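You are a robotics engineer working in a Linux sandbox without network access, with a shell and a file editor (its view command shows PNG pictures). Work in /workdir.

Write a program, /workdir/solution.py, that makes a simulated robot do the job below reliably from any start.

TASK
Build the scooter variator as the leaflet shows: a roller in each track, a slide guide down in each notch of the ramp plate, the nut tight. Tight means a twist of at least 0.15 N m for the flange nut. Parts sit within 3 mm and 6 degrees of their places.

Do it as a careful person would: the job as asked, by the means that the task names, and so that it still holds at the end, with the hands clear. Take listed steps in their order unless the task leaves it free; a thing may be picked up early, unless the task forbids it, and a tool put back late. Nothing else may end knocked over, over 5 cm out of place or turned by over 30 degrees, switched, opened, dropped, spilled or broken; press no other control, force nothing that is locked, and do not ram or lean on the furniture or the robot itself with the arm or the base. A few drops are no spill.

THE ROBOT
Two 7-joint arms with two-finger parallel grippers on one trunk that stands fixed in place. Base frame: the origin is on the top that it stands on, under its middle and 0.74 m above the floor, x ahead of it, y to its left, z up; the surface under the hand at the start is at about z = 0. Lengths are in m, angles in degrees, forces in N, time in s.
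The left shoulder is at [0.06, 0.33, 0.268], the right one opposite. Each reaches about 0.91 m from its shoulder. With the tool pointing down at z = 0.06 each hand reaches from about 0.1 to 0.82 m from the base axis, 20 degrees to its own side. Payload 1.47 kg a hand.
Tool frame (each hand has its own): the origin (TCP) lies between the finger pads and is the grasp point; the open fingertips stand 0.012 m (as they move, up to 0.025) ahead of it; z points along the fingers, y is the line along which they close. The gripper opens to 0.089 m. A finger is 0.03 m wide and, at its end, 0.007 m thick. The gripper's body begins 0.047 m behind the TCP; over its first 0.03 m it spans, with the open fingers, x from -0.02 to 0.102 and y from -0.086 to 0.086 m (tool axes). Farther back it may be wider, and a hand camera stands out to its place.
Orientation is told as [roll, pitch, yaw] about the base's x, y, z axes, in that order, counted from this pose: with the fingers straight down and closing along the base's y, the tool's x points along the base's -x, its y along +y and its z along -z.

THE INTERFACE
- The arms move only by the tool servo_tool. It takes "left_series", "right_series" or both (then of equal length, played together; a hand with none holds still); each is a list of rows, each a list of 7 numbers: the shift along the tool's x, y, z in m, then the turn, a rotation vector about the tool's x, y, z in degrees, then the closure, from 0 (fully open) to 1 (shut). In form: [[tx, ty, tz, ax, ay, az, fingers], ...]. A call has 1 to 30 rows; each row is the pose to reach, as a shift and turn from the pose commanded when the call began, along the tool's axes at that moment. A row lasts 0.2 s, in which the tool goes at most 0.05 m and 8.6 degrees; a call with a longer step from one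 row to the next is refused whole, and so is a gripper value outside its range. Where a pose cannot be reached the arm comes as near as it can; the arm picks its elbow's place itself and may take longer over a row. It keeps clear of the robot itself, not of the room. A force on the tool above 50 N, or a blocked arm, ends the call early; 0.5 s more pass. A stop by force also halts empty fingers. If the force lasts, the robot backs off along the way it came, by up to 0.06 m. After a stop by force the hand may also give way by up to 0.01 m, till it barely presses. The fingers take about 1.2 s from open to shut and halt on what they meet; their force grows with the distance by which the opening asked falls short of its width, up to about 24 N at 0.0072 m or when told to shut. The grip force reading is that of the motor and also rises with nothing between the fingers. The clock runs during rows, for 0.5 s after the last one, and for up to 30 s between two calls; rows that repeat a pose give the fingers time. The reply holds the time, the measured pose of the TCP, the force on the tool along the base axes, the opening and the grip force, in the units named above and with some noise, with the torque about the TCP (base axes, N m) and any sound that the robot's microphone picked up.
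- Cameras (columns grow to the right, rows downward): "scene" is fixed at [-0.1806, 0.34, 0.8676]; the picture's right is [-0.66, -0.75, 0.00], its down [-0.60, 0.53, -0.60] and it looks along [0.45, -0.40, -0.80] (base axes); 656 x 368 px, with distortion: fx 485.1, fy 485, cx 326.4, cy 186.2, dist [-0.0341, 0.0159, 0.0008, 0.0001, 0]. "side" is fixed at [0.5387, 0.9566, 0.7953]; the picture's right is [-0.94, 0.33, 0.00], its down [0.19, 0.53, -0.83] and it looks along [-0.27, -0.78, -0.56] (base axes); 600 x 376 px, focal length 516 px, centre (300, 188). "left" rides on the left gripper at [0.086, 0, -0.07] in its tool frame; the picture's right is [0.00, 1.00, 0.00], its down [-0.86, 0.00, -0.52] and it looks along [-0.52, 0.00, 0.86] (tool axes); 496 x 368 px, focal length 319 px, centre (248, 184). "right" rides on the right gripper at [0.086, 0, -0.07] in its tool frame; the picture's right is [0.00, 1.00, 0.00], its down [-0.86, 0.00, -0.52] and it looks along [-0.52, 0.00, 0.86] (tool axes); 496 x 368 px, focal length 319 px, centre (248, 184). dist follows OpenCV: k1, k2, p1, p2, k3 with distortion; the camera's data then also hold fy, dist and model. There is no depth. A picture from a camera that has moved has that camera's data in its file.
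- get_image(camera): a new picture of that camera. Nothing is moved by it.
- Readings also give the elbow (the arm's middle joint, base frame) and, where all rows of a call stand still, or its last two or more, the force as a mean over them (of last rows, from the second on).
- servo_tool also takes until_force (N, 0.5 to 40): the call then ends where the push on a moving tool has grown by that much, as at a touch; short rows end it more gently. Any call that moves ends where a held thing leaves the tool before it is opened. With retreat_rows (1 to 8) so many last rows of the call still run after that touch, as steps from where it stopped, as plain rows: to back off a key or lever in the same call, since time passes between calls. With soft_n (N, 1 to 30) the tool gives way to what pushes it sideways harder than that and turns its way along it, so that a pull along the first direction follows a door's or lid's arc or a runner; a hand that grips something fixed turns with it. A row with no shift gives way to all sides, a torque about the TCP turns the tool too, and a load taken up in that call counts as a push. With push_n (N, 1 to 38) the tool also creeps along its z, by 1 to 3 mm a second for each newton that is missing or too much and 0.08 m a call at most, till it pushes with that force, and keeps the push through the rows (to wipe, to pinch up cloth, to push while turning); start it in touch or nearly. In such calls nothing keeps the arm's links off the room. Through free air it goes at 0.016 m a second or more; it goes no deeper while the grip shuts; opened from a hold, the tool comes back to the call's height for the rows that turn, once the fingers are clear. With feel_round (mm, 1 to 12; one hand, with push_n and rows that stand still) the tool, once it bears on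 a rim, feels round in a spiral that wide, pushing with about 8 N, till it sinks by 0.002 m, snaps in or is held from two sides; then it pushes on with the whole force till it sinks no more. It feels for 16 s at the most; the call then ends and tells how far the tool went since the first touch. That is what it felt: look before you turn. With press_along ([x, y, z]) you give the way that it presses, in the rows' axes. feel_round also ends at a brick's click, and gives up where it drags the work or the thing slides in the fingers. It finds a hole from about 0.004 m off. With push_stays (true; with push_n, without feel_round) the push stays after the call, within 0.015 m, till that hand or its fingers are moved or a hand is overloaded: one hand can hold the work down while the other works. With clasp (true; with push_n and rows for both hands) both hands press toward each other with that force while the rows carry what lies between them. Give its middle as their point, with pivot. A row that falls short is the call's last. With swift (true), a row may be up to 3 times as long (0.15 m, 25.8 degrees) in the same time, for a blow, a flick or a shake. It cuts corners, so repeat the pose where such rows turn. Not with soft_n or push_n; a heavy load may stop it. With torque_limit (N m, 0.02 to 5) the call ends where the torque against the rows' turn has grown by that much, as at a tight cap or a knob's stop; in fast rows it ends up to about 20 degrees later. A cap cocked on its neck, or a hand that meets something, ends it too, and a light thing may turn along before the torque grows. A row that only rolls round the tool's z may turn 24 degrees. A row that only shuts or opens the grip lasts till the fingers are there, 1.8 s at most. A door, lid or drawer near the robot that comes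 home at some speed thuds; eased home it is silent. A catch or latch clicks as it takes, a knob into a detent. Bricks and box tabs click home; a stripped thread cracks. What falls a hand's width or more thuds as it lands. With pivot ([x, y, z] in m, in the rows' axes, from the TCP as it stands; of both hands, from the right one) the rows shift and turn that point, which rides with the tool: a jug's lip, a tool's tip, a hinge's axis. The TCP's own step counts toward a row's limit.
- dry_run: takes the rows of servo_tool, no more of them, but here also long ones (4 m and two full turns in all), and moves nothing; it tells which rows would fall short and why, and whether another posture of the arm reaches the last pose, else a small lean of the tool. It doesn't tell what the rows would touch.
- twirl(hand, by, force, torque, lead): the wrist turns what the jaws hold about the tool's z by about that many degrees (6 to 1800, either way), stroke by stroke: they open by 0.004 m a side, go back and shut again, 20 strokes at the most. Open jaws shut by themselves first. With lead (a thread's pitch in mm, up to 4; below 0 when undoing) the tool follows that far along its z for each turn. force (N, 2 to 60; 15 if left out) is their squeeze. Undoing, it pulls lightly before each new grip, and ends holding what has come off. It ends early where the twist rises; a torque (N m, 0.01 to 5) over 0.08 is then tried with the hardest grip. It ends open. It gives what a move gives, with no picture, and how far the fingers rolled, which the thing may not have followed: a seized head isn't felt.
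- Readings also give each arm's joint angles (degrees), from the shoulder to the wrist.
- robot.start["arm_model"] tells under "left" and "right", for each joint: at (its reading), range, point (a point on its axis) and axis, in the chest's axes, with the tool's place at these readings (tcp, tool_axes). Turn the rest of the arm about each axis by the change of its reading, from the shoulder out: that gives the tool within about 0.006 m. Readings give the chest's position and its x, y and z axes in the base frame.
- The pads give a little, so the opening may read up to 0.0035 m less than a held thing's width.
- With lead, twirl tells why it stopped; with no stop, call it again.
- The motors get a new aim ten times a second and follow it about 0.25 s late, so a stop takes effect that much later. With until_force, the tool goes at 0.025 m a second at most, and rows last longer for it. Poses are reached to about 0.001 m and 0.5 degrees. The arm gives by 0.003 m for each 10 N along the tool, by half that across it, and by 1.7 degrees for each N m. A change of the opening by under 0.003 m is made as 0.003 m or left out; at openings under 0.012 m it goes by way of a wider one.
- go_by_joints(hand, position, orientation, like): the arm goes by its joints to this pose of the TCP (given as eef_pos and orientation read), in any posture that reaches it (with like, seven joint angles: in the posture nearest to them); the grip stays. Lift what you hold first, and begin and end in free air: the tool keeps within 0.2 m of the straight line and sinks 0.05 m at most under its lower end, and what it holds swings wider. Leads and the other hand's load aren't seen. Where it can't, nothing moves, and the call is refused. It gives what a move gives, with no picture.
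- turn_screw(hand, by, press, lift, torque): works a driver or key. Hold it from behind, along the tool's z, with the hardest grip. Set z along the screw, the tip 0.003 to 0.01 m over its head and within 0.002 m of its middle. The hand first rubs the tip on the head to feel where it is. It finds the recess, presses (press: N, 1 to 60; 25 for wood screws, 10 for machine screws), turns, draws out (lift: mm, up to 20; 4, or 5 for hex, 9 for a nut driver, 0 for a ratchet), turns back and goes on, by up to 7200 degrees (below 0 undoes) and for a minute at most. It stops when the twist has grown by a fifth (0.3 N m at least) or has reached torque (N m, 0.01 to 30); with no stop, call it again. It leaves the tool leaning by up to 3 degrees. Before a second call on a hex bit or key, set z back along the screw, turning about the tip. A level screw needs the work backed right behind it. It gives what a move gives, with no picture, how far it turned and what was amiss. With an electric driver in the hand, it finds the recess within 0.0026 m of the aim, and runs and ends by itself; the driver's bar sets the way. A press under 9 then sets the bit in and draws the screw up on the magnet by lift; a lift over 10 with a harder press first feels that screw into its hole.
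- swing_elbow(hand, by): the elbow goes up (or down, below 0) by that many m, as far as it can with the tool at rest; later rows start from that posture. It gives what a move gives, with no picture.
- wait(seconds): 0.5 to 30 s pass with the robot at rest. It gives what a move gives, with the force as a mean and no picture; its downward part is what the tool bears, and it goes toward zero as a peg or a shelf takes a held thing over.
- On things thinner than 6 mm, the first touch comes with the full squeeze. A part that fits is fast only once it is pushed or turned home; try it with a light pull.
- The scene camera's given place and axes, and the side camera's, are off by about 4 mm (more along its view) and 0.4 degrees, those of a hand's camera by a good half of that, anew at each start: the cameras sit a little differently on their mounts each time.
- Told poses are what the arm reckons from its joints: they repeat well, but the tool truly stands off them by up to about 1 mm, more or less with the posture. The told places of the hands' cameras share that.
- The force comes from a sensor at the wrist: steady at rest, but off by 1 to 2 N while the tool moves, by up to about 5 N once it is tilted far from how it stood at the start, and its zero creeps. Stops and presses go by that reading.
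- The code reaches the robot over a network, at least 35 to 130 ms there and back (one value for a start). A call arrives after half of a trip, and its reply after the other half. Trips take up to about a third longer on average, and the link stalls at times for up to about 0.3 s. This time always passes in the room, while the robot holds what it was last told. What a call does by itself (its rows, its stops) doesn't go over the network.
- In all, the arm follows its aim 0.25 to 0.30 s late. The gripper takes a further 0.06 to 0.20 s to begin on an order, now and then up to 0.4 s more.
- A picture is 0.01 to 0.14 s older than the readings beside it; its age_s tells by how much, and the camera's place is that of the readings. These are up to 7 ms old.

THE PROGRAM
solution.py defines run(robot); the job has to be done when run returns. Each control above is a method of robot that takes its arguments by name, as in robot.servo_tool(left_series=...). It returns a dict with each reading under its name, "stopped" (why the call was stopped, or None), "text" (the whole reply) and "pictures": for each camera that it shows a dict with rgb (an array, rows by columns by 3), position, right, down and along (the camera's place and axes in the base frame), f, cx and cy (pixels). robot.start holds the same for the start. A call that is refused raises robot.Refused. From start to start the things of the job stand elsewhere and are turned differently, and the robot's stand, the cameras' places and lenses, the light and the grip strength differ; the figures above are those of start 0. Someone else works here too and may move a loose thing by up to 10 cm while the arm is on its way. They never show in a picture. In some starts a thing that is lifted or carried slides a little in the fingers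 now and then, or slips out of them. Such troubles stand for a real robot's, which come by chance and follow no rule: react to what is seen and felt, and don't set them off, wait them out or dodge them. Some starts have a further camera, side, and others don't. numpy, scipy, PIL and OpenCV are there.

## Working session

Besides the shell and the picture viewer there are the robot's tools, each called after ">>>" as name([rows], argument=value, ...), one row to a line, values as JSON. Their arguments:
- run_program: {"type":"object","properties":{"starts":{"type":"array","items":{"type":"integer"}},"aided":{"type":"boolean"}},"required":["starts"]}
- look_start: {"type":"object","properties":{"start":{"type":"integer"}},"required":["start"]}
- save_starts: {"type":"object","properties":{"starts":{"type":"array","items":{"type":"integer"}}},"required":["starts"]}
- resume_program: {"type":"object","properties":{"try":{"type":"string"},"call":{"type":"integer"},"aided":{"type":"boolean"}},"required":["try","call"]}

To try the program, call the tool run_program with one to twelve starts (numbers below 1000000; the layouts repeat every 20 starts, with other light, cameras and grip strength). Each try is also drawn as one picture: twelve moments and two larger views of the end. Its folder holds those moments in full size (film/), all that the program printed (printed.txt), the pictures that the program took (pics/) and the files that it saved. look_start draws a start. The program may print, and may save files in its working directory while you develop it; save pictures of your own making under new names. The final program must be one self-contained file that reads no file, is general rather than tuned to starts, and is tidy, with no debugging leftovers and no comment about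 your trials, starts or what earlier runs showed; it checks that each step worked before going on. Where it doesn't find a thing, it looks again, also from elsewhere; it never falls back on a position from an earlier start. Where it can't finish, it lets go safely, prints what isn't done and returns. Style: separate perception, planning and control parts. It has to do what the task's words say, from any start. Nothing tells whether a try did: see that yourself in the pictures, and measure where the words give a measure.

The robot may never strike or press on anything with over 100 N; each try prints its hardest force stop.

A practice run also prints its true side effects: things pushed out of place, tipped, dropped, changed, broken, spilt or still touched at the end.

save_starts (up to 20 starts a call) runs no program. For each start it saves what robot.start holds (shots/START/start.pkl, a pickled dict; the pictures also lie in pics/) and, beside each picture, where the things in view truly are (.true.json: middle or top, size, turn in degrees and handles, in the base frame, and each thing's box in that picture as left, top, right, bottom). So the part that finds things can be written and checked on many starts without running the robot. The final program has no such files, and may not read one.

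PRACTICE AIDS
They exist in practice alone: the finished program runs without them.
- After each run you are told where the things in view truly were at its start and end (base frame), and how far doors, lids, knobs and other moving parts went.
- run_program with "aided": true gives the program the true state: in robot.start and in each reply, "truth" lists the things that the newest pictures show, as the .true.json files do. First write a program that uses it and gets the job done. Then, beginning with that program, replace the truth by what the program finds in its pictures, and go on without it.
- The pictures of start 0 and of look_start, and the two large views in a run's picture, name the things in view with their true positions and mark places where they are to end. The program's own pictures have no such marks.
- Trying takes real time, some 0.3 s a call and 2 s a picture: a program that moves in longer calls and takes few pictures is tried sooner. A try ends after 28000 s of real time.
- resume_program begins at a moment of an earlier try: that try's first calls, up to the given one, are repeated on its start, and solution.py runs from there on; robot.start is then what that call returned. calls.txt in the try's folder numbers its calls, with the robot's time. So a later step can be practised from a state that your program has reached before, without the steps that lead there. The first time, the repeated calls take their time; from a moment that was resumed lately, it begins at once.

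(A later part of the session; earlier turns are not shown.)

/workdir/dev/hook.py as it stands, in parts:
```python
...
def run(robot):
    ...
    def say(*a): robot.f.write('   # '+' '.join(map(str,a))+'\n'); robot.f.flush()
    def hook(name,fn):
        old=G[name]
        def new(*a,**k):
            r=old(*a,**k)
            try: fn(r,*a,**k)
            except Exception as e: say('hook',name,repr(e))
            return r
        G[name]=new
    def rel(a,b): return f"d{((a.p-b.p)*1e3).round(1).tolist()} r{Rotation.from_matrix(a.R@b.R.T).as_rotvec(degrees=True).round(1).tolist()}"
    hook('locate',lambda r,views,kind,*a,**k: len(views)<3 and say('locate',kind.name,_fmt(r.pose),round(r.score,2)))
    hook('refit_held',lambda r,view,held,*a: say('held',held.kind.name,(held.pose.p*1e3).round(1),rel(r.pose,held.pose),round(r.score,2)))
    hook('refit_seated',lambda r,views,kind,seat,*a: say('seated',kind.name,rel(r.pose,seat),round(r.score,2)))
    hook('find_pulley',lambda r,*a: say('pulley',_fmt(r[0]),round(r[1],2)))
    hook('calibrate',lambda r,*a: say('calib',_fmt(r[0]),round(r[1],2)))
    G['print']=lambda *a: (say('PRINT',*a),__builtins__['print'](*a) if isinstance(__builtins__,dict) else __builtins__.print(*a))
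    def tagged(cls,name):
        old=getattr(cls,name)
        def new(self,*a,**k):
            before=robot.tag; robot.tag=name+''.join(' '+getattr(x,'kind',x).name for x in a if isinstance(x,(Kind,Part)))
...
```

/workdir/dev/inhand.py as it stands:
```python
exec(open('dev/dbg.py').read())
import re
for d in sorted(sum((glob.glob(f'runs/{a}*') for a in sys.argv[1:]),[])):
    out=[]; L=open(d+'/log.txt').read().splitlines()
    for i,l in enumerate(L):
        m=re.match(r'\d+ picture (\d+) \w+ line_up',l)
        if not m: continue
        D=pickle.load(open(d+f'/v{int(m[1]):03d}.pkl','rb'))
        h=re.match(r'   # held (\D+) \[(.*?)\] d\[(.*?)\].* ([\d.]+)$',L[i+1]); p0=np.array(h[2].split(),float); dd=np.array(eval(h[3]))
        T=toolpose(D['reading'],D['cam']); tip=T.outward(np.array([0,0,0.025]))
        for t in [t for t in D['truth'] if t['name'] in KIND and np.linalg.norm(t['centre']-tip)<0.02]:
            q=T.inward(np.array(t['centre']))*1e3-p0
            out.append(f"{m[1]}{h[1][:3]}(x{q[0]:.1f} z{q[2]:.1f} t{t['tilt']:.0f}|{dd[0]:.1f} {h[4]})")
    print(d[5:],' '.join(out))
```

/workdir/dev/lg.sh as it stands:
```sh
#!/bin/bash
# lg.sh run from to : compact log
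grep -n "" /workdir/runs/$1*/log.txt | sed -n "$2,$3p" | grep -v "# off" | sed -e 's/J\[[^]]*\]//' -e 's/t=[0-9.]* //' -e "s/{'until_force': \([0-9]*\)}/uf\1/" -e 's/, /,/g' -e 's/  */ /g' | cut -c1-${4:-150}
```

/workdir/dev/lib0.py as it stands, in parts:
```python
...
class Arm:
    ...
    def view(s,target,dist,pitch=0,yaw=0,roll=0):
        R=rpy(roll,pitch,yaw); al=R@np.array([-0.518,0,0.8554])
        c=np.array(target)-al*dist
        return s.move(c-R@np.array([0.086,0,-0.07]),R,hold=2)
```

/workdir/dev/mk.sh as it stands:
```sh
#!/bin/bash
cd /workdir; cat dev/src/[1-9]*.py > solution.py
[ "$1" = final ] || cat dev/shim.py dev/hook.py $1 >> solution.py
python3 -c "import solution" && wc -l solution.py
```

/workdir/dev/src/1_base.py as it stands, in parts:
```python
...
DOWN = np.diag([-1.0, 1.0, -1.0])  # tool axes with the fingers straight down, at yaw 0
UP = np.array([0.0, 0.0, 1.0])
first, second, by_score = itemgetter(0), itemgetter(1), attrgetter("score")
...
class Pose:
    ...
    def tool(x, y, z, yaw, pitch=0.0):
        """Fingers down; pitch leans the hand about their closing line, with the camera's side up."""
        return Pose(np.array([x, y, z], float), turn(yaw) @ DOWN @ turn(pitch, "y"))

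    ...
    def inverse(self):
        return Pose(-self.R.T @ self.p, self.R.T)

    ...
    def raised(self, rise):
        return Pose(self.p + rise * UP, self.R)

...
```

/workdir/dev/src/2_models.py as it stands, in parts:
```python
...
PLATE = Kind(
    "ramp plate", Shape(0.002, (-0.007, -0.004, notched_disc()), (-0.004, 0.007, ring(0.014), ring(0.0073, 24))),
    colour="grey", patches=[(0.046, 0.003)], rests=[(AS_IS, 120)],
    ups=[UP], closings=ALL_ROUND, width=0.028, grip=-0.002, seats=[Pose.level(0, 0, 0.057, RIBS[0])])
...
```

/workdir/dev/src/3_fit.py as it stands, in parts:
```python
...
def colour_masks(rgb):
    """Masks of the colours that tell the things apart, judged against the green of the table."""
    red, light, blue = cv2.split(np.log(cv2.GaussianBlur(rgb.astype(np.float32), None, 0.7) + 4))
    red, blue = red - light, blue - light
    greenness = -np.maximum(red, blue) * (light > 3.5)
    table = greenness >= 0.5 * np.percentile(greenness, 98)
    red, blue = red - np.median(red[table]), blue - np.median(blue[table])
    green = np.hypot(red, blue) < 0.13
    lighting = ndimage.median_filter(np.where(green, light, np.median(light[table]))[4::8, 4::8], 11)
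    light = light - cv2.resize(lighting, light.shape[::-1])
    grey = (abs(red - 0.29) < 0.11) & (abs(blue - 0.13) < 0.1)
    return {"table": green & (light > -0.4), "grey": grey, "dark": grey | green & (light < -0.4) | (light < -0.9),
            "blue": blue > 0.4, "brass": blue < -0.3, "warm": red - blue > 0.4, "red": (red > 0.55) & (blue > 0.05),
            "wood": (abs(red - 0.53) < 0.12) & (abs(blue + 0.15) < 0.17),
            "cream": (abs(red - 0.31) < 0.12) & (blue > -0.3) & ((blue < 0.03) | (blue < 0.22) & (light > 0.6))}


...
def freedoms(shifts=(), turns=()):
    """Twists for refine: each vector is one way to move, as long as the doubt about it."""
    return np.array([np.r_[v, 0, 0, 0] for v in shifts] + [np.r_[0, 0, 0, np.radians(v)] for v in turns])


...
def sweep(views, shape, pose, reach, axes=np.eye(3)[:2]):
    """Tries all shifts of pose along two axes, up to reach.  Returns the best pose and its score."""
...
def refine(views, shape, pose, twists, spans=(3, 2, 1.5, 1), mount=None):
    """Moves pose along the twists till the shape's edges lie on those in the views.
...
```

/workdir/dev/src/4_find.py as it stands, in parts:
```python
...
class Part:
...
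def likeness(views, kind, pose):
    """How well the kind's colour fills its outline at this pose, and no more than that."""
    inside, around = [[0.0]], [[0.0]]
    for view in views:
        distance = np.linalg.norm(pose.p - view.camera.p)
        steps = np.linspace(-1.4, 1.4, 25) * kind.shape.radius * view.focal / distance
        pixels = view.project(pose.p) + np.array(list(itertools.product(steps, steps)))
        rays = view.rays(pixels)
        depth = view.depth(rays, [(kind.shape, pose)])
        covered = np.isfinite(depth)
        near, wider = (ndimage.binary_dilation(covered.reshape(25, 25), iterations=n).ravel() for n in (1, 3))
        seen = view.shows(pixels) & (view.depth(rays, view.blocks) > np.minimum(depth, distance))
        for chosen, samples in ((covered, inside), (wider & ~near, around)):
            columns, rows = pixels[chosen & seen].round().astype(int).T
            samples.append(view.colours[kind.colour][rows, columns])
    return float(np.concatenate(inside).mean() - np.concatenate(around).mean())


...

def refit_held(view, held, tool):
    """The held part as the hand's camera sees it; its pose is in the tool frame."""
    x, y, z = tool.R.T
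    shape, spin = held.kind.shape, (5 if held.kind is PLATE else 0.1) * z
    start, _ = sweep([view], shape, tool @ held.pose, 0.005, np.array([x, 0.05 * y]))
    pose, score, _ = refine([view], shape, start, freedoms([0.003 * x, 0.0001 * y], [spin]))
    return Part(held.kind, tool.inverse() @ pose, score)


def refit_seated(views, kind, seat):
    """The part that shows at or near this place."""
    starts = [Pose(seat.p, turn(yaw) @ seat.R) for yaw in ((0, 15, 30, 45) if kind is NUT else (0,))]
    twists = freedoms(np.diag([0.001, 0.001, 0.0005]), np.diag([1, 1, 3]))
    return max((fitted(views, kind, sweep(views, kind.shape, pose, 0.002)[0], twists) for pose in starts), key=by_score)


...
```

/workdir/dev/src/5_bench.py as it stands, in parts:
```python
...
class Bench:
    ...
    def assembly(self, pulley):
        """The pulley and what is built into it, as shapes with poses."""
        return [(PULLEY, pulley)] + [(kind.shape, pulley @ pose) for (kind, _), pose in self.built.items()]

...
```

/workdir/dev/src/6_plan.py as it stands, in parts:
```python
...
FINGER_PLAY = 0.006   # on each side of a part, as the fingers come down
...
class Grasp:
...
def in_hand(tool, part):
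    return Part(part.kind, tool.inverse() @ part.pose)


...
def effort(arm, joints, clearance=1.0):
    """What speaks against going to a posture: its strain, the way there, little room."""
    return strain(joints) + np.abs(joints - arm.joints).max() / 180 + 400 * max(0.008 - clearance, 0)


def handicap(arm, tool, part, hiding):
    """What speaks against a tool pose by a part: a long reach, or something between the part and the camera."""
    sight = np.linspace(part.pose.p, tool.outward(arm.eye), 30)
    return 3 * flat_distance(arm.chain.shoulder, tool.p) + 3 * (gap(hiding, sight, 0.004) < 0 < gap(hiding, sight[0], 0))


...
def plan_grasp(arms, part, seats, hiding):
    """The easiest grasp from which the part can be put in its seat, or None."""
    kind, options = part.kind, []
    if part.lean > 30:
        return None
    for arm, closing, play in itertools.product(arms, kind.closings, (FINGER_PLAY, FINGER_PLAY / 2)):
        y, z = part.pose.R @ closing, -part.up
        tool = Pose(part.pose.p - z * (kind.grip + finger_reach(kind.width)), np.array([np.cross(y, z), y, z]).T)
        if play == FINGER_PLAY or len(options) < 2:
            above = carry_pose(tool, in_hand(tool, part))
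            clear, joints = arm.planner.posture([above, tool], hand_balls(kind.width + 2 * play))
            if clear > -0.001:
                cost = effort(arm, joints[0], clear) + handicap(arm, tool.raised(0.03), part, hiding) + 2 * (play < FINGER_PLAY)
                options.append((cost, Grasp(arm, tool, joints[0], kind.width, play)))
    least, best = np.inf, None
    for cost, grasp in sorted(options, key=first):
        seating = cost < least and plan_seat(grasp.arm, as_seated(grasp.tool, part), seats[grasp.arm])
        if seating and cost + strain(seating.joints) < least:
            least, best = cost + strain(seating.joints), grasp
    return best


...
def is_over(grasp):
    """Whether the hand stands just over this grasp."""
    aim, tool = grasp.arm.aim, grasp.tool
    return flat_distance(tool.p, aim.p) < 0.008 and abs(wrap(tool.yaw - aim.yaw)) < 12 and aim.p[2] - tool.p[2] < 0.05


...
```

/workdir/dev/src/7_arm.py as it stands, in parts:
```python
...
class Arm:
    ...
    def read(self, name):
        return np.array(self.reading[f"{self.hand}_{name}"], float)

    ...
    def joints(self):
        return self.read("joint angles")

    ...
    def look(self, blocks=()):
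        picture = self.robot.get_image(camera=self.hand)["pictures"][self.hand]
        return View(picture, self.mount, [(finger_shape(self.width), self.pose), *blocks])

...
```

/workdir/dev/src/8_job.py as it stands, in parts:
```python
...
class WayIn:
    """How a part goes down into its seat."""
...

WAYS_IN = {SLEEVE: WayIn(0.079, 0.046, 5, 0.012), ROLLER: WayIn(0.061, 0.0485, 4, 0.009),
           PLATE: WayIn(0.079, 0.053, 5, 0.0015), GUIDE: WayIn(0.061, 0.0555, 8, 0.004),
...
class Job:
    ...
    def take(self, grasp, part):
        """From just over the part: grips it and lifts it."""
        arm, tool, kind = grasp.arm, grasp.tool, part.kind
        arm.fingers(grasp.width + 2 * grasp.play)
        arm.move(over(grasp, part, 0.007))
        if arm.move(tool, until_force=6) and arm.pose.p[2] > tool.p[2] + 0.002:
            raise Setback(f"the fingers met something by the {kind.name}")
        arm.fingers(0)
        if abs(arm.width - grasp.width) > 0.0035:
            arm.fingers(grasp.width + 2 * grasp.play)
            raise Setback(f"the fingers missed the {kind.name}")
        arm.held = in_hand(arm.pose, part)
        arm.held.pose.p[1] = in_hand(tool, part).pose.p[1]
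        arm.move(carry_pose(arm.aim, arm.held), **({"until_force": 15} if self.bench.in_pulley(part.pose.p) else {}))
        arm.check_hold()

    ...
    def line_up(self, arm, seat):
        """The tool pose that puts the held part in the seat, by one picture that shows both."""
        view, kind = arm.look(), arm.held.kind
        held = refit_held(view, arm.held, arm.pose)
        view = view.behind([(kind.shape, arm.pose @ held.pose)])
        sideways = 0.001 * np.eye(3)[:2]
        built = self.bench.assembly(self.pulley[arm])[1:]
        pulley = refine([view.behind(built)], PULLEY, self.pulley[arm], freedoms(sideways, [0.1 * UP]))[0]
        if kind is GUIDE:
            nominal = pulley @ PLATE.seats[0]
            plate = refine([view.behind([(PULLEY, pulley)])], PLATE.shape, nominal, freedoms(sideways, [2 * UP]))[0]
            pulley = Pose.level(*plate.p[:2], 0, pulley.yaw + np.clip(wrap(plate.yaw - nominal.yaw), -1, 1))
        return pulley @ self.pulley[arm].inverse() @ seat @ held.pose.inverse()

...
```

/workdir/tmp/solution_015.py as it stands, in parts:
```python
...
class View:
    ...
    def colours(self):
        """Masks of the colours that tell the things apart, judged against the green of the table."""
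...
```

View /workdir/tmp/a.png

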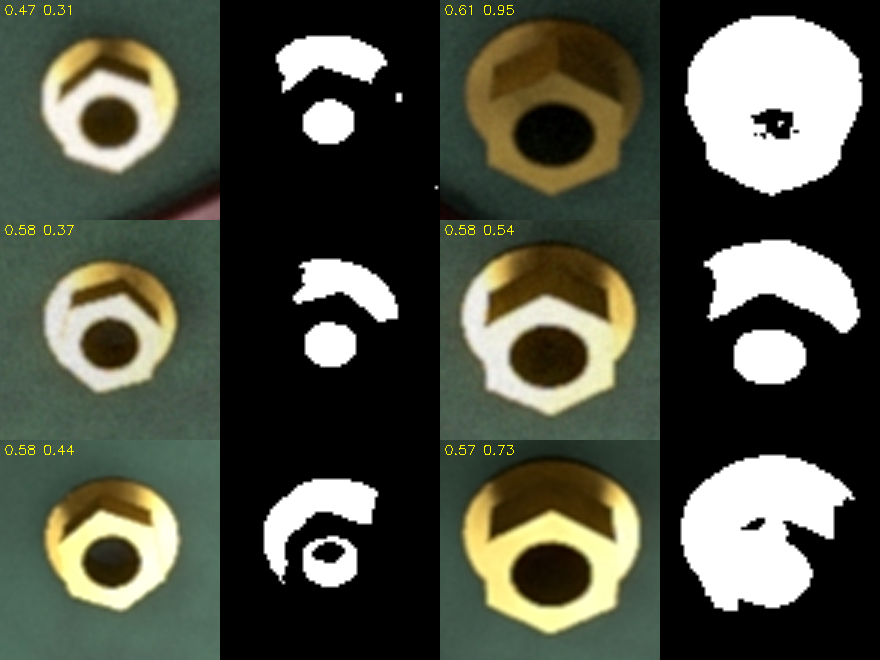

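```bash
cd /workdir && cat > dev/ed.py <<'EOF'
B,M,F,D,N,L,A,J=[f'/workdir/dev/src/{x}.py' for x in('1_base','2_models','3_fit','4_find','5_bench','6_plan','7_arm','8_job')]
H='/workdir/dev/hook.py'
def sub(p,a,b,n=1):
    s=open(p).read(); assert s.count(a)>=1,(p,a); open(p,'w').write(s.replace(a,b,n))
def between(p,a,b,new):
    s=open(p).read(); i=s.index(a); j=s.index(b,i) if b else len(s); open(p,'w').write(s[:i]+new+s[j:])
EOF
python3 - <<'EOF'
exec(open('dev/ed.py').read())
sub(F,'''"wood": (abs(red - 0.53) < 0.12) & (abs(blue + 0.15) < 0.17),''','''"wood": (abs(red - 0.53) < 0.12) & (abs(blue + 0.15) < 0.17), "glare": light > 0.55,''')
sub(D,'''            samples.append(view.colours[kind.colour][rows, columns])''','''            coloured = view.colours[kind.colour][rows, columns]
            samples.append(coloured[coloured | ~view.colours["glare"][rows, columns]])''')
between(D,"def refit_held","def refit_seated",'''def refit_held(view, held, tool, way, reach):
    """The held part as the hand's camera sees it, if it has moved by up to reach along this way of the tool."""
    x, y, z = tool.R.T
    shape, way = held.kind.shape, tool.R @ way
    start, _ = sweep([view], shape, tool @ held.pose, reach, np.array([way, 0.0003 / reach * y]))
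    twists = freedoms([0.003 * way, 0.0001 * x, 0.0001 * y], [(5 if held.kind is PLATE else 0.1) * z])
    pose, score, _ = refine([view], shape, start, twists)
    return Part(held.kind, tool.inverse() @ pose, score)


''')
sub(B,"UP = np.array([0.0, 0.0, 1.0])","AHEAD, _, UP = np.eye(3)")
sub(L,'''                cost = effort(arm, joints[0], clear) + handicap(arm, tool.raised(0.03), part, hiding) + 2 * (play < FINGER_PLAY)
                options.append((cost, Grasp(arm, tool, joints[0], kind.width, play)))''','''                grasp = Grasp(arm, tool, joints[0], kind.width, play)
                cost = effort(arm, joints[0], clear) + handicap(arm, tool.raised(0.03), part, hiding)
                options.append((cost + 2 * (play < FINGER_PLAY) - 8 * is_over(grasp), grasp))''')
sub(J,'''        arm.held.pose.p[1] = in_hand(tool, part).pose.p[1]
''','''        arm.held.pose.p[1] = in_hand(tool, part).pose.p[1]
        arm.held = refit_held(arm.look(self.bench.assembly(self.pulley[arm])), arm.held, arm.pose, AHEAD, 0.004)
''')
sub(J,'''        held = refit_held(view, arm.held, arm.pose)
''','''        held = arm.held = refit_held(view, arm.held, arm.pose, UP, 0.008)
''')
sub(J,"WayIn(0.079, 0.046, 5, 0.012)","WayIn(0.079, 0.046, 5, 0.022)")
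sub(H,"lambda r,view,held,*a: say('held',","lambda r,view,held,tool,way,*a: say('held' if way[2] else 'grip',")
EOF
sed -i "s/dd\[0\]:.1f} {h/dd[2]:.1f} {h/" dev/inhand.py; dev/mk.sh
```

```text
1616 solution.py
```

>>> run_program(starts=[4,5,6,7,8,9], aided=true)

```text
start 4: the program ran to its end; ended at 1016 s after 569 calls; force stops 0; side effects: none; picture: runs/018_start4/film.png
truly, at the start (base frame, m): steel sleeve middle [0.394, -0.19, 0.021], turned -148.0 degrees; roller weight middle [0.282, 0.17, 0.016], turned -4.0 degrees; roller weight middle [0.278, 0.126, 0.016], turned -4.0 degrees; roller weight middle [0.275, 0.082, 0.016], turned -4.0 degrees; roller weight middle [0.339, 0.166, 0.016], turned 176.0 degrees; roller weight middle [0.336, 0.122, 0.016], turned 176.0 degrees; roller weight middle [0.332, 0.078, 0.016], turned 176.0 degrees; ramp plate middle [0.193, -0.283, 0.007], turned -77.0 degrees; slide guide middle [0.22, 0.005, 0.009], turned 177.0 degrees; slide guide middle [0.176, 0.239, 0.009], turned 0.0 degrees; slide guide middle [0.32, -0.007, 0.009], turned -131.0 degrees; flange nut middle [0.365, -0.1, 0.006], turned 16.0 degrees; leaflet middle [0.526, -0.098, 0.133], turned -90.0 degrees; roller board middle [0.307, 0.124, 0.004], turned -94.0 degrees
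truly, at the end (base frame, m): steel sleeve middle [0.255, -0.11, 0.029], turned -121.0 degrees; roller weight middle [0.279, -0.124, 0.04], turned -30.0 degrees; roller weight middle [0.231, -0.123, 0.04], turned -151.0 degrees; roller weight middle [0.255, -0.137, 0.04], turned -91.0 degrees; roller weight middle [0.279, -0.096, 0.04], turned -150.0 degrees; roller weight middle [0.231, -0.097, 0.04], turned 149.0 degrees; roller weight middle [0.255, -0.082, 0.04], turned 90.0 degrees; ramp plate middle [0.255, -0.11, 0.057], turned 60.0 degrees; slide guide middle [0.276, -0.146, 0.053], turned -61.0 degrees; slide guide middle [0.276, -0.074, 0.053], turned 60.0 degrees; slide guide middle [0.213, -0.11, 0.053], turned 180.0 degrees; flange nut middle [0.255, -0.11, 0.07], turned -78.0 degrees; new brake pad middle [0.295, 0.456, 0.031], turned -90.0 degrees; new brake pad middle [0.295, 0.504, 0.031], turned 90.0 degrees; pad stand middle [0.295, 0.48, 0.01], turned -90.0 degrees; pad pin middle [0.175, 0.496, 0.016], turned -88.0 degrees
Setback: the roller doesn't go down into its place.
Setback: the roller doesn't go down into its place.
Setback: the right arm cannot go on: it found no way there; nothing moved.
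Setback: the fingers missed the ramp plate.
The variator is built and its nut is tight.

start 5: the program ran to its end; ended at 730 s after 403 calls; force stops 0; side effects: none; picture: runs/018_start5/film.png
truly, at the start (base frame, m): steel sleeve middle [0.385, -0.2, 0.021], turned 53.0 degrees; roller weight middle [0.182, 0.182, 0.016], turned -13.0 degrees; roller weight middle [0.172, 0.139, 0.016], turned -13.0 degrees; roller weight middle [0.162, 0.096, 0.016], turned -13.0 degrees; roller weight middle [0.238, 0.169, 0.016], turned 167.0 degrees; roller weight middle [0.228, 0.126, 0.016], turned 167.0 degrees; roller weight middle [0.218, 0.083, 0.016], turned 167.0 degrees; ramp plate middle [0.255, -0.226, 0.007], turned 113.0 degrees; slide guide middle [0.501, 0.062, 0.009], turned 45.0 degrees; slide guide middle [0.402, 0.107, 0.009], turned 148.0 degrees; slide guide middle [0.492, 0.25, 0.009], turned 158.0 degrees; flange nut middle [0.157, -0.054, 0.006], turned 164.0 degrees; roller board middle [0.2, 0.132, 0.004], turned -103.0 degrees; leaflet middle [0.624, -0.01, 0.133], turned -90.0 degrees
truly, at the end (base frame, m): steel sleeve middle [0.355, -0.01, 0.029], turned 58.0 degrees; roller weight middle [0.378, 0.004, 0.04], turned 30.0 degrees; roller weight middle [0.355, -0.037, 0.04], turned 90.0 degrees; roller weight middle [0.355, 0.018, 0.04], turned -91.0 degrees; roller weight middle [0.379, -0.024, 0.04], turned 150.0 degrees; roller weight middle [0.331, 0.004, 0.04], turned 150.0 degrees; roller weight middle [0.331, -0.024, 0.04], turned 30.0 degrees; ramp plate middle [0.355, -0.009, 0.057], turned 180.0 degrees; slide guide middle [0.376, 0.026, 0.053], turned 60.0 degrees; slide guide middle [0.375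, -0.045, 0.053], turned -60.0 degrees; slide guide middle [0.313, -0.009, 0.053], turned 180.0 degrees; flange nut middle [0.355, -0.01, 0.07], turned -108.0 degrees; roller board middle [0.2, 0.132, 0.004], turned -103.0 degrees
Setback: no hand gets near the roller.
The variator is built and its nut is tight.

start 6: the program ran to its end; ended at 620 s after 338 calls; force stops 0; side effects: none; picture: runs/018_start6/film.png
truly, at the start (base frame, m): steel sleeve middle [0.129, -0.1, 0.021], turned 58.0 degrees; roller weight middle [0.38, 0.272, 0.016], turned 10.0 degrees; roller weight middle [0.388, 0.229, 0.016], turned 10.0 degrees; roller weight middle [0.395, 0.185, 0.016], turned 10.0 degrees; roller weight middle [0.437, 0.282, 0.016], turned -170.0 degrees; roller weight middle [0.444, 0.238, 0.016], turned -170.0 degrees; roller weight middle [0.451, 0.195, 0.016], turned -170.0 degrees; ramp plate middle [0.319, -0.213, 0.007], turned -164.0 degrees; slide guide middle [0.378, 0.124, 0.009], turned -118.0 degrees; slide guide middle [0.269, 0.325, 0.009], turned 130.0 degrees; slide guide middle [0.158, 0.068, 0.009], turned -126.0 degrees; flange nut middle [0.27, -0.085, 0.006], turned -78.0 degrees; leaflet middle [0.601, 0.0, 0.133], turned -88.0 degrees; roller board middle [0.416, 0.234, 0.004], turned -80.0 degrees; new brake pad middle [0.395, 0.606, 0.031], turned -90.0 degrees; pad stand middle [0.395, 0.63, 0.01], turned -90.0 degrees
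truly, at the end (base frame, m): steel sleeve middle [0.355, 0.04, 0.029], turned 91.0 degrees; roller weight middle [0.331, 0.054, 0.04], turned -31.0 degrees; roller weight middle [0.355, 0.068, 0.04], turned -90.0 degrees; roller weight middle [0.331, 0.026, 0.04], turned 30.0 degrees; roller weight middle [0.355, 0.013, 0.04], turned -88.0 degrees; roller weight middle [0.379, 0.026, 0.04], turned -30.0 degrees; roller weight middle [0.379, 0.054, 0.04], turned 29.0 degrees; ramp plate middle [0.356, 0.04, 0.057], turned 180.0 degrees; slide guide middle [0.376, 0.076, 0.053], turned 60.0 degrees; slide guide middle [0.313, 0.04, 0.053], turned 180.0 degrees; slide guide middle [0.376, 0.004, 0.053], turned -60.0 degrees; flange nut middle [0.355, 0.04, 0.07], turned -149.0 degrees; roller board middle [0.416, 0.234, 0.004], turned -80.0 degrees
The variator is built and its nut is tight.

start 7: the program ran to its end; ended at 1016 s after 661 calls; force stops 0; side effects: none; picture: runs/018_start7/film.png
truly, at the start (base frame, m): steel sleeve middle [0.32, -0.102, 0.021], turned 63.0 degrees; roller weight middle [0.198, 0.219, 0.016], turned 27.0 degrees; roller weight middle [0.218, 0.18, 0.016], turned 27.0 degrees; roller weight middle [0.238, 0.141, 0.016], turned 27.0 degrees; roller weight middle [0.249, 0.245, 0.016], turned -153.0 degrees; roller weight middle [0.269, 0.206, 0.016], turned -153.0 degrees; roller weight middle [0.289, 0.167, 0.016], turned -153.0 degrees; ramp plate middle [0.388, -0.255, 0.007], turned -58.0 degrees; slide guide middle [0.347, 0.383, 0.009], turned 15.0 degrees; slide guide middle [0.483, 0.119, 0.009], turned 158.0 degrees; slide guide middle [0.473, -0.044, 0.009], turned -165.0 degrees;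 flange nut middle [0.135, -0.033, 0.006], turned -34.0 degrees; roller board middle [0.243, 0.193, 0.004], turned -63.0 degrees; leaflet middle [0.619, -0.063, 0.133], turned -93.0 degrees; new brake pad middle [0.395, 0.556, 0.031], turned -90.0 degrees; pad stand middle [0.395, 0.58, 0.01], turned -90.0 degrees
truly, at the end (base frame, m): steel sleeve middle [0.355, -0.01, 0.029], turned 15.0 degrees; roller weight middle [0.331, 0.004, 0.04], turned 150.0 degrees; roller weight middle [0.379, -0.024, 0.04], turned -29.0 degrees; roller weight middle [0.379, 0.005, 0.04], turned 30.0 degrees; roller weight middle [0.355, -0.038, 0.04], turned 90.0 degrees; roller weight middle [0.331, -0.024, 0.04], turned -150.0 degrees; ramp plate middle [0.355, -0.009, 0.057], turned -60.0 degrees; slide guide middle [0.376, -0.046, 0.053], turned -60.0 degrees; slide guide middle [0.376, 0.026, 0.053], turned 62.0 degrees; slide guide middle [0.313, -0.01, 0.053], turned 180.0 degrees; flange nut middle [0.135, -0.033, 0.006], turned -34.0 degrees; new brake pad middle [0.395, 0.556, 0.031], turned -90.0 degrees; roller board middle [0.243, 0.193, 0.004], turned -63.0 degrees; pad pin middle [0.275, 0.596, 0.016], turned -88.0 degrees; pad stand middle [0.395, 0.58, 0.01], turned -90.0 degrees; new brake pad middle [0.395, 0.604, 0.031], turned 90.0 degrees
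Setback: the ramp plate isn't where it was seen.
Setback: no hand can take the flange nut.
Setback: no hand can take the flange nut.
Setback: no hand can take the flange nut.
Setback: no hand can take the flange nut.
Setback: no hand can take the flange nut.
Setback: no hand can take the flange nut.
Setback: no hand can take the flange nut.
Setback: no hand can take the flange nut.
Not done: 1 x flange nut.

start 8: the program ran to its end; ended at 614 s after 315 calls; force stops 0; side effects: none; picture: runs/018_start8/film.png
truly, at the start (base frame, m): steel sleeve middle [0.202, 0.006, 0.021], turned -79.0 degrees; roller weight middle [0.296, 0.105, 0.016], turned 11.0 degrees; roller weight middle [0.305, 0.062, 0.016], turned 11.0 degrees; roller weight middle [0.313, 0.019, 0.016], turned 11.0 degrees; roller weight middle [0.352, 0.116, 0.016], turned -169.0 degrees; roller weight middle [0.361, 0.073, 0.016], turned -169.0 degrees; roller weight middle [0.37, 0.03, 0.016], turned -169.0 degrees; ramp plate middle [0.238, -0.262, 0.007], turned -121.0 degrees; slide guide middle [0.186, 0.109, 0.009], turned 145.0 degrees; slide guide middle [0.477, -0.078, 0.009], turned 96.0 degrees; slide guide middle [0.445, 0.082, 0.009], turned -130.0 degrees; flange nut middle [0.24, -0.066, 0.006], turned -52.0 degrees; roller board middle [0.333, 0.068, 0.004], turned -79.0 degrees; leaflet middle [0.627, -0.098, 0.133], turned -89.0 degrees
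truly, at the end (base frame, m): steel sleeve middle [0.355, -0.11, 0.029], turned -139.0 degrees; roller weight middle [0.379, -0.096, 0.04], turned 30.0 degrees; roller weight middle [0.355, -0.082, 0.04], turned -90.0 degrees; roller weight middle [0.355, -0.137, 0.04], turned -91.0 degrees; roller weight middle [0.379, -0.123, 0.04], turned -30.0 degrees; roller weight middle [0.331, -0.096, 0.04], turned 150.0 degrees; roller weight middle [0.331, -0.123, 0.04], turned -151.0 degrees; ramp plate middle [0.355, -0.109, 0.057], turned 180.0 degrees; slide guide middle [0.376, -0.074, 0.053], turned 60.0 degrees; slide guide middle [0.376, -0.146, 0.053], turned -60.0 degrees; slide guide middle [0.314, -0.109, 0.053], turned 180.0 degrees; flange nut middle [0.355, -0.11, 0.07], turned 133.0 degrees; new brake pad middle [0.395, 0.456, 0.031], turned -90.0 degrees; pad pin middle [0.275, 0.496, 0.016], turned -88.0 degrees; new brake pad middle [0.395, 0.504, 0.031], turned 90.0 degrees; pad stand middle [0.395, 0.48, 0.01], turned -90.0 degrees
The variator is built and its nut is tight.

start 9: the program ran to its end; ended at 798 s after 419 calls; force stops 0; side effects: none; picture: runs/018_start9/film.png
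truly, at the start (base frame, m): steel sleeve middle [0.233, 0.063, 0.021], turned -5.0 degrees; roller weight middle [0.35, 0.103, 0.016], turned -9.0 degrees; roller weight middle [0.343, 0.06, 0.016], turned -9.0 degrees; roller weight middle [0.336, 0.016, 0.016], turned -9.0 degrees; roller weight middle [0.407, 0.094, 0.016], turned 171.0 degrees; roller weight middle [0.399, 0.05, 0.016], turned 171.0 degrees; roller weight middle [0.392, 0.007, 0.016], turned 171.0 degrees; ramp plate middle [0.247, -0.275, 0.007], turned -158.0 degrees; slide guide middle [0.483, -0.021, 0.009], turned -76.0 degrees; slide guide middle [0.214, -0.02, 0.009], turned -119.0 degrees; slide guide middle [0.456, 0.084, 0.009], turned -45.0 degrees; flange nut middle [0.486, -0.15, 0.006], turned -16.0 degrees; leaflet middle [0.627, -0.132, 0.133], turned -90.0 degrees; roller board middle [0.371, 0.055, 0.004], turned -99.0 degrees; new brake pad middle [0.395, 0.456, 0.031], turned -90.0 degrees
truly, at the end (base frame, m): steel sleeve middle [0.355, -0.11, 0.029], turned -34.0 degrees; roller weight middle [0.355, -0.082, 0.04], turned -90.0 degrees; roller weight middle [0.379, -0.096, 0.04], turned 30.0 degrees; roller weight middle [0.331, -0.123, 0.04], turned -150.0 degrees; roller weight middle [0.379, -0.123, 0.04], turned -30.0 degrees; roller weight middle [0.331, -0.096, 0.04], turned 150.0 degrees; roller weight middle [0.354, -0.137, 0.04], turned -90.0 degrees; ramp plate middle [0.355, -0.11, 0.057], turned -60.0 degrees; slide guide middle [0.376, -0.074, 0.053], turned 59.0 degrees; slide guide middle [0.313, -0.11, 0.053], turned 180.0 degrees; slide guide middle [0.375, -0.146, 0.053], turned -61.0 degrees; flange nut middle [0.355, -0.11, 0.07], turned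 -165.0 degrees; leaflet middle [0.623, 0.57, 0.133], turned -90.0 degrees; leaflet middle [0.627, -0.132, 0.133], turned -90.0 degrees; roller board middle [0.371, 0.055, 0.004], turned -99.0 degrees
Setback: the roller doesn't go down into its place.
Setback: the roller isn't where it was seen.
The variator is built and its nut is tight.
```

```bash
cd /workdir; python3 dev/rep.py 018; python3 dev/inhand.py 018_start4 018_start9
```

```text
018_start4 cal 0.46 0.55 0.55 | loc sle0.48 rol0.49 pla0.69 gui0.63 nut0.63 | held sle1:0.47/0.5 rol12:0.48/2.0 pla1:0.60/0.2 gui3:0.33/0.6 nut1:0.56/0.2 | seat sle0.16/0.4 rol0.06/2.4 pla0.07/2.7 gui0.45/1.0 nut0.64/0.5 | flips 5 F 3
     183:the roller doesn't go down into its place. 374:the roller doesn't go down into its place. 462:REFUSED 464:REFUSED 466:REFUSED 467:REFUSED 468:the right arm cannot go on: it found no way there; nothing moved. 522:the fingers missed the ramp plate.
018_start5 cal 0.54 0.53 0.6 | loc sle0.55 rol0.54 pla0.60 gui0.61 nut0.68 | held sle1:0.66/0.4 rol6:0.55/8.4 pla1:0.59/0.2 gui3:0.39/0.8 nut1:0.53/0.1 | seat sle0.19/0.9 rol0.09/2.9 pla0.43/0.8 gui0.42/0.8 nut0.63/0.2 | flips 3 F 3
     187:no hand gets near the roller.
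018_start6 cal 0.52 0.6 0.58 | loc sle0.66 rol0.56 pla0.75 gui0.63 nut0.67 | held sle1:0.65/1.5 rol7:0.56/2.2 pla1:0.74/0.1 gui3:0.44/0.5 nut1:0.64/0.0 | seat sle0.19/1.1 rol0.51/1.1 pla0.52/0.6 gui0.54/0.5 nut0.62/0.5 | flips 2 F 3
018_start7 cal 0.49 0.57 0.56 | loc sle0.50 rol0.55 pla0.27 gui0.59 nut0.46 | held sle1:0.37/2.5 rol6:0.55/2.6 pla3:0.46/0.6 gui3:0.49/0.4 | seat sle0.16/0.3 rol0.40/1.1 pla0.07/2.6 gui0.48/0.7 | flips 4 F 4
     304:REFUSED 341:the ramp plate isn't where it was seen. 548:no hand can take the flange nut. 577:no hand can take the flange nut. 623:no hand can take the flange nut. 669:no hand can take the flange nut. 715:no hand can take the flange nut. 761:no hand can take the flange nut. 807:no hand can take the flange nut. 853:no hand can take the flange nut. 855:Not done: 1 x flange nut.
018_start8 cal 0.49 0.63 0.6 | loc sle0.57 rol0.53 pla0.76 gui0.68 nut0.67 | held sle1:0.45/0.4 rol6:0.56/0.7 pla1:0.67/0.2 gui3:0.49/0.9 nut1:0.69/0.3 | seat sle0.18/0.8 rol0.41/1.1 pla0.54/0.4 gui0.52/0.9 nut0.56/0.1 | flips 1 F 5
018_start9 cal 0.56 0.6 0.61 | loc sle0.60 rol0.23 pla0.74 gui0.64 nut0.76 | held sle1:0.58/0.2 rol9:0.59/1.4 pla3:0.38/5.7 gui3:0.51/0.9 nut1:0.74/0.3 | seat sle0.20/0.5 rol0.09/2.9 pla0.52/0.7 gui0.54/0.5 nut0.71/0.3 | flips 1 F 3
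     183:the roller doesn't go down into its place. 231:the roller isn't where it was seen.
018_start4 18sle(x-0.3 z-0.3 t0|0.5 0.47) 24rol(x-0.1 z0.3 t90|0.8 0.48) 30rol(x-0.0 z-0.3 t90|0.5 0.52) 36rol(x2.0 z-0.7 t90|2.0 0.63) 37rol(x2.0 z-2.3 t90|-0.5 0.63) 38rol(x1.1 z-2.0 t91|-0.2 0.67) 52rol(x0.6 z-0.3 t90|0.4 0.57) 58rol(x0.7 z-0.2 t90|-0.2 0.58) 64rol(x-0.3 z-0.9 t90|-0.7 0.62) 70rol(x-0.4 z-0.7 t90|-1.8 0.57) 71rol(x-0.6 z1.0 t90|0.4 0.6) 72rol(x-0.1 z1.2 t91|0.0 0.7) 86rol(x-1.0 z-0.4 t90|-0.9 0.61) 123ram(x-0.4 z0.2 t0|0.2 0.6) 129sli(x0.3 z0.1 t0|-0.4 0.41) 135sli(x-0.6 z-0.6 t0|-0.2 0.33) 141sli(x0.1 z-0.2 t0|0.6 0.55) 147fla(x0.3 z-0.0 t0|-0.1 0.56)
018_start9 18sle(x-0.7 z-0.3 t0|-0.0 0.58) 24rol(x1.3 z-0.8 t90|1.4 0.85) 30rol(x1.3 z-0.3 t90|0.9 0.61) 36rol(x-0.8 z-0.3 t90|-1.3 0.77) 37rol(x-0.3 z1.0 t90|0.2 0.59) 38rol(x0.4 z0.1 t90|-0.2 0.73) 72rol(x0.3 z-0.7 t90|-0.0 0.71) 78rol(x-0.2 z1.2 t90|0.6 0.82) 84rol(x1.8 z-0.8 t90|0.6 0.76) 90rol(x0.1 z-0.4 t90|-0.2 0.8) 96ram(x2.9 z3.7 t3|5.7 0.38) 97ram(x0.9 z-2.0 t6|-1.4 0.38) 98ram(x1.4 z-0.8 t0|-0.1 0.45) 104sli(x0.7 z-0.4 t0|0.8 0.66) 110sli(x-0.7 z0.2 t0|-0.3 0.59) 116sli(x0.0 z-0.2 t0|0.3 0.51) 122fla(x0.4 z-0.4 t0|-0.1 0.74)
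```

```bash
cd /workdir && f(){ dev/lg.sh $@ | sed -e 's/stopped in row . (.*hand): the force on the tool.*/STOP/' ; }; f 018_start4 146 183; echo; f 018_start4 350 374 | grep -e held -e uf; echo; f 018_start9 148 183 | grep -e held -e grip -e locate -e uf
```

```text
147:102 picture 34 right examine roller
148: # locate roller [332.7,79.0,15.5] [89.5,-0.0,-4.1] 0.61
149:103 servo r [0.3341,0.0791,0.0574] [0.0,-0.1,-4.0] F[-0.3,0.3,-0.1] w=0.0272 
151:104 servo r [0.334,0.0789,0.0428] [0.0,-0.1,-4.0] F[-0.4,0.4,-0.1] w=0.0272 uf6 
153:105 servo r [0.334,0.0789,0.0429] [0.0,-0.1,-4.0] F[-0.4,0.5,-0.1] w=0.0149 
154:106 picture 35 right take roller
155: # grip roller [ 0.4 0. 27.3] d[-0.6,-0.3,0.0] r[-0.0,-0.0,-0.0] 0.62
156:107 servo r [0.3334,0.0786,0.1242] [-0.1,-0.1,-4.1] F[-0.4,0.2,-0.3] w=0.0149 
158:108 go_by r [0.2317,-0.0957,0.1237] [0.0,0.0,-30.2] F[-0.1,0.4,-0.3] w=0.0149 
159:109 servo r [0.2309,-0.0954,0.1056] [0.0,0.0,-30.1] F[-0.5,0.2,-0.3] w=0.0149 
161:110 picture 36 right line_up
162: # held roller [-0.2 -0.3 27.3] d[0.0,-0.1,2.0] r[0.0,0.0,0.0] 0.63
163:111 servo r [0.2309,-0.0952,0.0994] [0.0,0.0,-30.1] F[-0.2,0.3,-0.4] w=0.0149 uf8 
165:112 servo r [0.2312,-0.0951,0.0784] [-0.1,0.0,-30.1] F[-0.8,-0.4,-0.5] w=0.0149 uf4 STOP
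167:113 servo r [0.2317,-0.0947,0.109] [0.0,0.0,-30.1] F[-0.3,0.4,-0.3] w=0.0149 
169:114 picture 37 right line_up
170: # held roller [-0.2 -0.4 29.3] d[0.0,-0.0,-0.5] r[0.0,-0.0,0.0] 0.63
171:115 servo r [0.2314,-0.0951,0.1001] [0.0,0.0,-30.1] F[-0.1,0.5,-0.3] w=0.0149 uf8 
173:116 servo r [0.2317,-0.0951,0.0786] [-0.1,0.0,-30.1] F[-0.7,-0.1,-0.1] w=0.0149 uf4 STOP
175:117 servo r [0.2319,-0.0942,0.1078] [0.0,0.0,-30.1] F[-0.2,0.5,-0.3] w=0.0149 
177:118 picture 38 right line_up
178: # held roller [-0.2 -0.4 28.8] d[-0.0,0.2,-0.2] r[-0.0,-0.0,0.0] 0.67
179:119 servo r [0.2317,-0.0953,0.0997] [0.0,0.0,-30.1] F[-0.4,0.4,-0.2] w=0.0149 uf8 
181:120 servo r [0.2317,-0.0953,0.0785] [0.0,0.0,-30.1] F[-0.5,0.1,0.2] w=0.0149 uf4 STOP
183: # PRINT Setback: the roller doesn't go down into its place.

353: # held roller [ 1.2 0.3 27. ] d[0.0,-0.0,-1.8] r[-0.0,-0.0,-0.0] 0.57
354:232 servo r [0.2553,-0.0802,0.096] [-0.1,-0.1,89.6] F[-0.4,0.2,-0.2] w=0.0152 uf8 
356:233 servo r [0.2556,-0.0798,0.0781] [0.0,-0.1,89.6] F[-0.9,0.2,-0.5] w=0.0152 uf4 STOP
361: # held roller [ 1.2 0.3 25.2] d[-0.0,-0.1,0.4] r[0.0,0.0,0.0] 0.6
362:236 servo r [0.2558,-0.0803,0.0967] [-0.1,-0.1,89.6] F[-0.4,0.4,-0.2] w=0.0152 uf8 
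364:237 servo r [0.2555,-0.0799,0.0778] [0.0,-0.1,89.6] F[-1.2,0.1,-0.5] w=0.0149 uf4 STOP
369: # held roller [ 1.1 0.2 25.6] d[-0.0,0.1,0.0] r[0.0,-0.0,-0.0] 0.7
370:240 servo r [0.2555,-0.0798,0.0968] [-0.1,-0.1,89.6] F[-0.4,0.3,-0.2] w=0.0149 uf8 
372:241 servo r [0.2555,-0.0797,0.0779] [-0.1,-0.1,89.6] F[-0.8,0.2,-0.3] w=0.0149 uf4 STOP

148: # locate roller [391.9,6.9,16.4] [87.8,-0.4,-9.7] 0.66
151:104 servo r [0.3941,0.0073,0.0429] [0.0,0.1,-9.0] F[-0.2,-0.1,-0.1] w=0.0271 uf6 
155: # grip roller [ 0.8 0. 27.3] d[1.2,0.2,0.0] r[-0.0,-0.0,-0.0] 0.68
162: # held roller [ 2.1 0.2 27.3] d[0.0,-0.3,-1.3] r[0.0,-0.0,-0.0] 0.77
163:111 servo r [0.3558,-0.1401,0.0967] [0.0,0.0,-89.7] F[0.4,0.2,-0.5] w=0.0147 uf8 
165:112 servo r [0.3554,-0.1402,0.0778] [0.0,0.0,-89.7] F[0.1,-0.2,-0.2] w=0.0147 uf4 STOP
170: # held roller [ 2.1 -0.1 26. ] d[0.0,-0.3,0.2] r[-0.0,-0.0,0.0] 0.59
171:115 servo r [0.3558,-0.1405,0.0973] [0.0,0.0,-89.7] F[0.0,0.0,-0.3] w=0.0147 uf8 
173:116 servo r [0.3556,-0.1407,0.0784] [0.0,0.0,-89.7] F[-0.2,0.0,0.2] w=0.0147 uf4 STOP
178: # held roller [ 2.1 -0.4 26.2] d[0.0,-0.2,-0.2] r[0.0,-0.0,0.0] 0.73
179:119 servo r [0.3565,-0.1401,0.0966] [0.0,0.0,-89.7] F[0.3,-0.2,-0.2] w=0.0147 uf8 
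181:120 servo r [0.356,-0.1405,0.079] [0.0,0.0,-89.7] F[-0.2,0.0,0.0] w=0.0147 uf4 STOP
```

```bash
cd /workdir && cat > dev/raw.py <<'EOF'
import numpy as np, pickle, cv2
class Raw:
    """tool-frame offsets from the resumed pose"""
    def __init__(s,robot,hand,closure=1.0): s.r=robot; s.h=hand; s.at=np.zeros(3); s.c=closure; s.o=robot.start
    def g(s,k): return np.array(s.o[s.h+'_'+k])
    def go(s,to,step=0.03,**kw):
        d=np.array(to,float)-s.at; n=int(np.clip(np.ceil(np.linalg.norm(d)/step),1,29)); z0=s.g('eef_pos')[2]
        s.o=s.r.servo_tool(**{s.h+'_series':[[*(d*min(i,n)/n).tolist(),0,0,0,s.c] for i in range(1,n+2)]},**kw)
        s.at=s.at+d if not s.o['stopped'] else s.at+d*((z0-s.g('eef_pos')[2])/d[2] if abs(d[2])>1e-6 else 1)
        return s.o['stopped']
    def near(s,name):
        o=s.r.get_image(camera=s.h); p=s.g('eef_pos')-[0,0,0.025]
        return min((t for t in o['truth'] if t['name']==name),key=lambda t:np.linalg.norm(t['centre']-p),default=None)
EOF
cat dev/raw.py - > solution.py <<'EOF'
def run(robot):
    a=Raw(robot,'right'); z0=a.g('eef_pos')[2]; c=np.array([0.255,-0.110]); u=np.array([np.cos(np.radians(150)),np.sin(np.radians(150))]); v=np.array([-u[1],u[0]])
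    for dx,dy in [(0,0),(0,0.001),(0,0.002),(0,0.003),(0,-0.001),(-0.002,0),(-0.002,0.001),(-0.004,0.001),(0.002,0.001),(0.004,0.001)]:
        a.go([dx,dy,z0-0.088]); f0=a.g('wrist_force')
        st=a.go([dx,dy,z0-0.0735],step=0.001,until_force=2); t=a.near('roller weight'); p=a.g('eef_pos'); f=a.g('wrist_force')-f0
        print(dx*1e3,dy*1e3,'tcp r,t,z',np.round([(p[:2]-c)@u*1e3,(p[:2]-c)@v*1e3,p[2]*1e3],1),bool(st),'true',np.round([(t['centre'][:2]-c)@u*1e3,(t['centre'][:2]-c)@v*1e3,t['centre'][2]*1e3],1),'F',np.round([f[:2]@u,f[:2]@v,f[2]],1))
        a.go([dx,dy,z0-0.088])
EOF
```

```text
(no output)
```

>>> resume_program(try="018_start4", call=109, aided=true)

```text
start 4: the program ran to its end; ended at 226 s after 40 calls; force stops 0; side effects: va roller5 is still touched; picture: runs/019_start4/film.png
truly, at the start (base frame, m): steel sleeve middle [0.394, -0.19, 0.021], turned -148.0 degrees; roller weight middle [0.282, 0.17, 0.016], turned -4.0 degrees; roller weight middle [0.278, 0.126, 0.016], turned -4.0 degrees; roller weight middle [0.275, 0.082, 0.016], turned -4.0 degrees; roller weight middle [0.339, 0.166, 0.016], turned 176.0 degrees; roller weight middle [0.336, 0.122, 0.016], turned 176.0 degrees; roller weight middle [0.332, 0.078, 0.016], turned 176.0 degrees; ramp plate middle [0.193, -0.283, 0.007], turned -77.0 degrees; slide guide middle [0.22, 0.005, 0.009], turned 177.0 degrees; slide guide middle [0.176, 0.239, 0.009], turned 0.0 degrees; slide guide middle [0.32, -0.007, 0.009], turned -131.0 degrees; flange nut middle [0.365, -0.1, 0.006], turned 16.0 degrees; leaflet middle [0.526, -0.098, 0.133], turned -90.0 degrees; roller board middle [0.307, 0.124, 0.004], turned -94.0 degrees
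truly, at the end (base frame, m): steel sleeve middle [0.255, -0.11, 0.029], turned -121.0 degrees; roller weight middle [0.279, -0.124, 0.04], turned -30.0 degrees; roller weight middle [0.278, 0.126, 0.016], turned -4.0 degrees; roller weight middle [0.275, 0.082, 0.016], turned -4.0 degrees; roller weight middle [0.279, -0.096, 0.04], turned -150.0 degrees; roller weight middle [0.336, 0.122, 0.016], turned 176.0 degrees; roller weight middle [0.227, -0.092, 0.062], turned 142.0 degrees; ramp plate middle [0.193, -0.283, 0.007], turned -77.0 degrees; slide guide middle [0.22, 0.005, 0.009], turned 177.0 degrees; slide guide middle [0.176, 0.239, 0.009], turned 0.0 degrees; slide guide middle [0.32, -0.007, 0.009], turned -131.0 degrees; flange nut middle [0.365, -0.1, 0.006], turned 16.0 degrees; roller board middle [0.307, 0.124, 0.004], turned -94.0 degrees; leaflet middle [0.526, -0.098, 0.133], turned -90.0 degrees; new brake pad middle [0.295, 0.456, 0.031], turned -90.0 degrees; new brake pad middle [0.295, 0.504, 0.031], turned 90.0 degrees
0.0 0.0 tcp r,t,z [28.1 -0.9 74. ] False true [29.2 -0.5 47. ] F [ 0.   0.  -0.1]
0.0 1.0 tcp r,t,z [28.1 -1.8 79.3] True true [29.7 -1.4 52. ] F [-0.   0.2  0.3]
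0.0 2.0 tcp r,t,z [28.2 -2.9 80.5] True true [29.3 -2.7 54. ] F [-0.1  0.2  0.3]
0.0 3.0 tcp r,t,z [28.1 -4.3 80.7] True true [29.8 -3.6 54. ] F [-0.   0.1  0.5]
0.0 -1.0 tcp r,t,z [27.9 -0.3 72.8] False true [29.5  0.9 46. ] F [ 0.  -0.1  0.3]
-2.0 0.0 tcp r,t,z [26.  -0.8 78.4] True true [26.9 -0.6 52. ] F [ 0.  -0.1 -0.1]
-2.0 1.0 tcp r,t,z [26.  -2.1 79.6] True true [27.4 -1.5 53. ] F [0.  0.1 0.5]
-4.0 1.0 tcp r,t,z [23.7 -1.7 79.2] True true [25.2 -1.6 52. ] F [0.  0.1 0.2]
2.0 1.0 tcp r,t,z [30.2 -1.6 79.1] True true [31.9 -1.2 52. ] F [-0.   0.2  0. ]
4.0 1.0 tcp r,t,z [31.6 -2.  79.6] True true [33.2 -1.6 53. ] F [0.  0.1 0.4]
```

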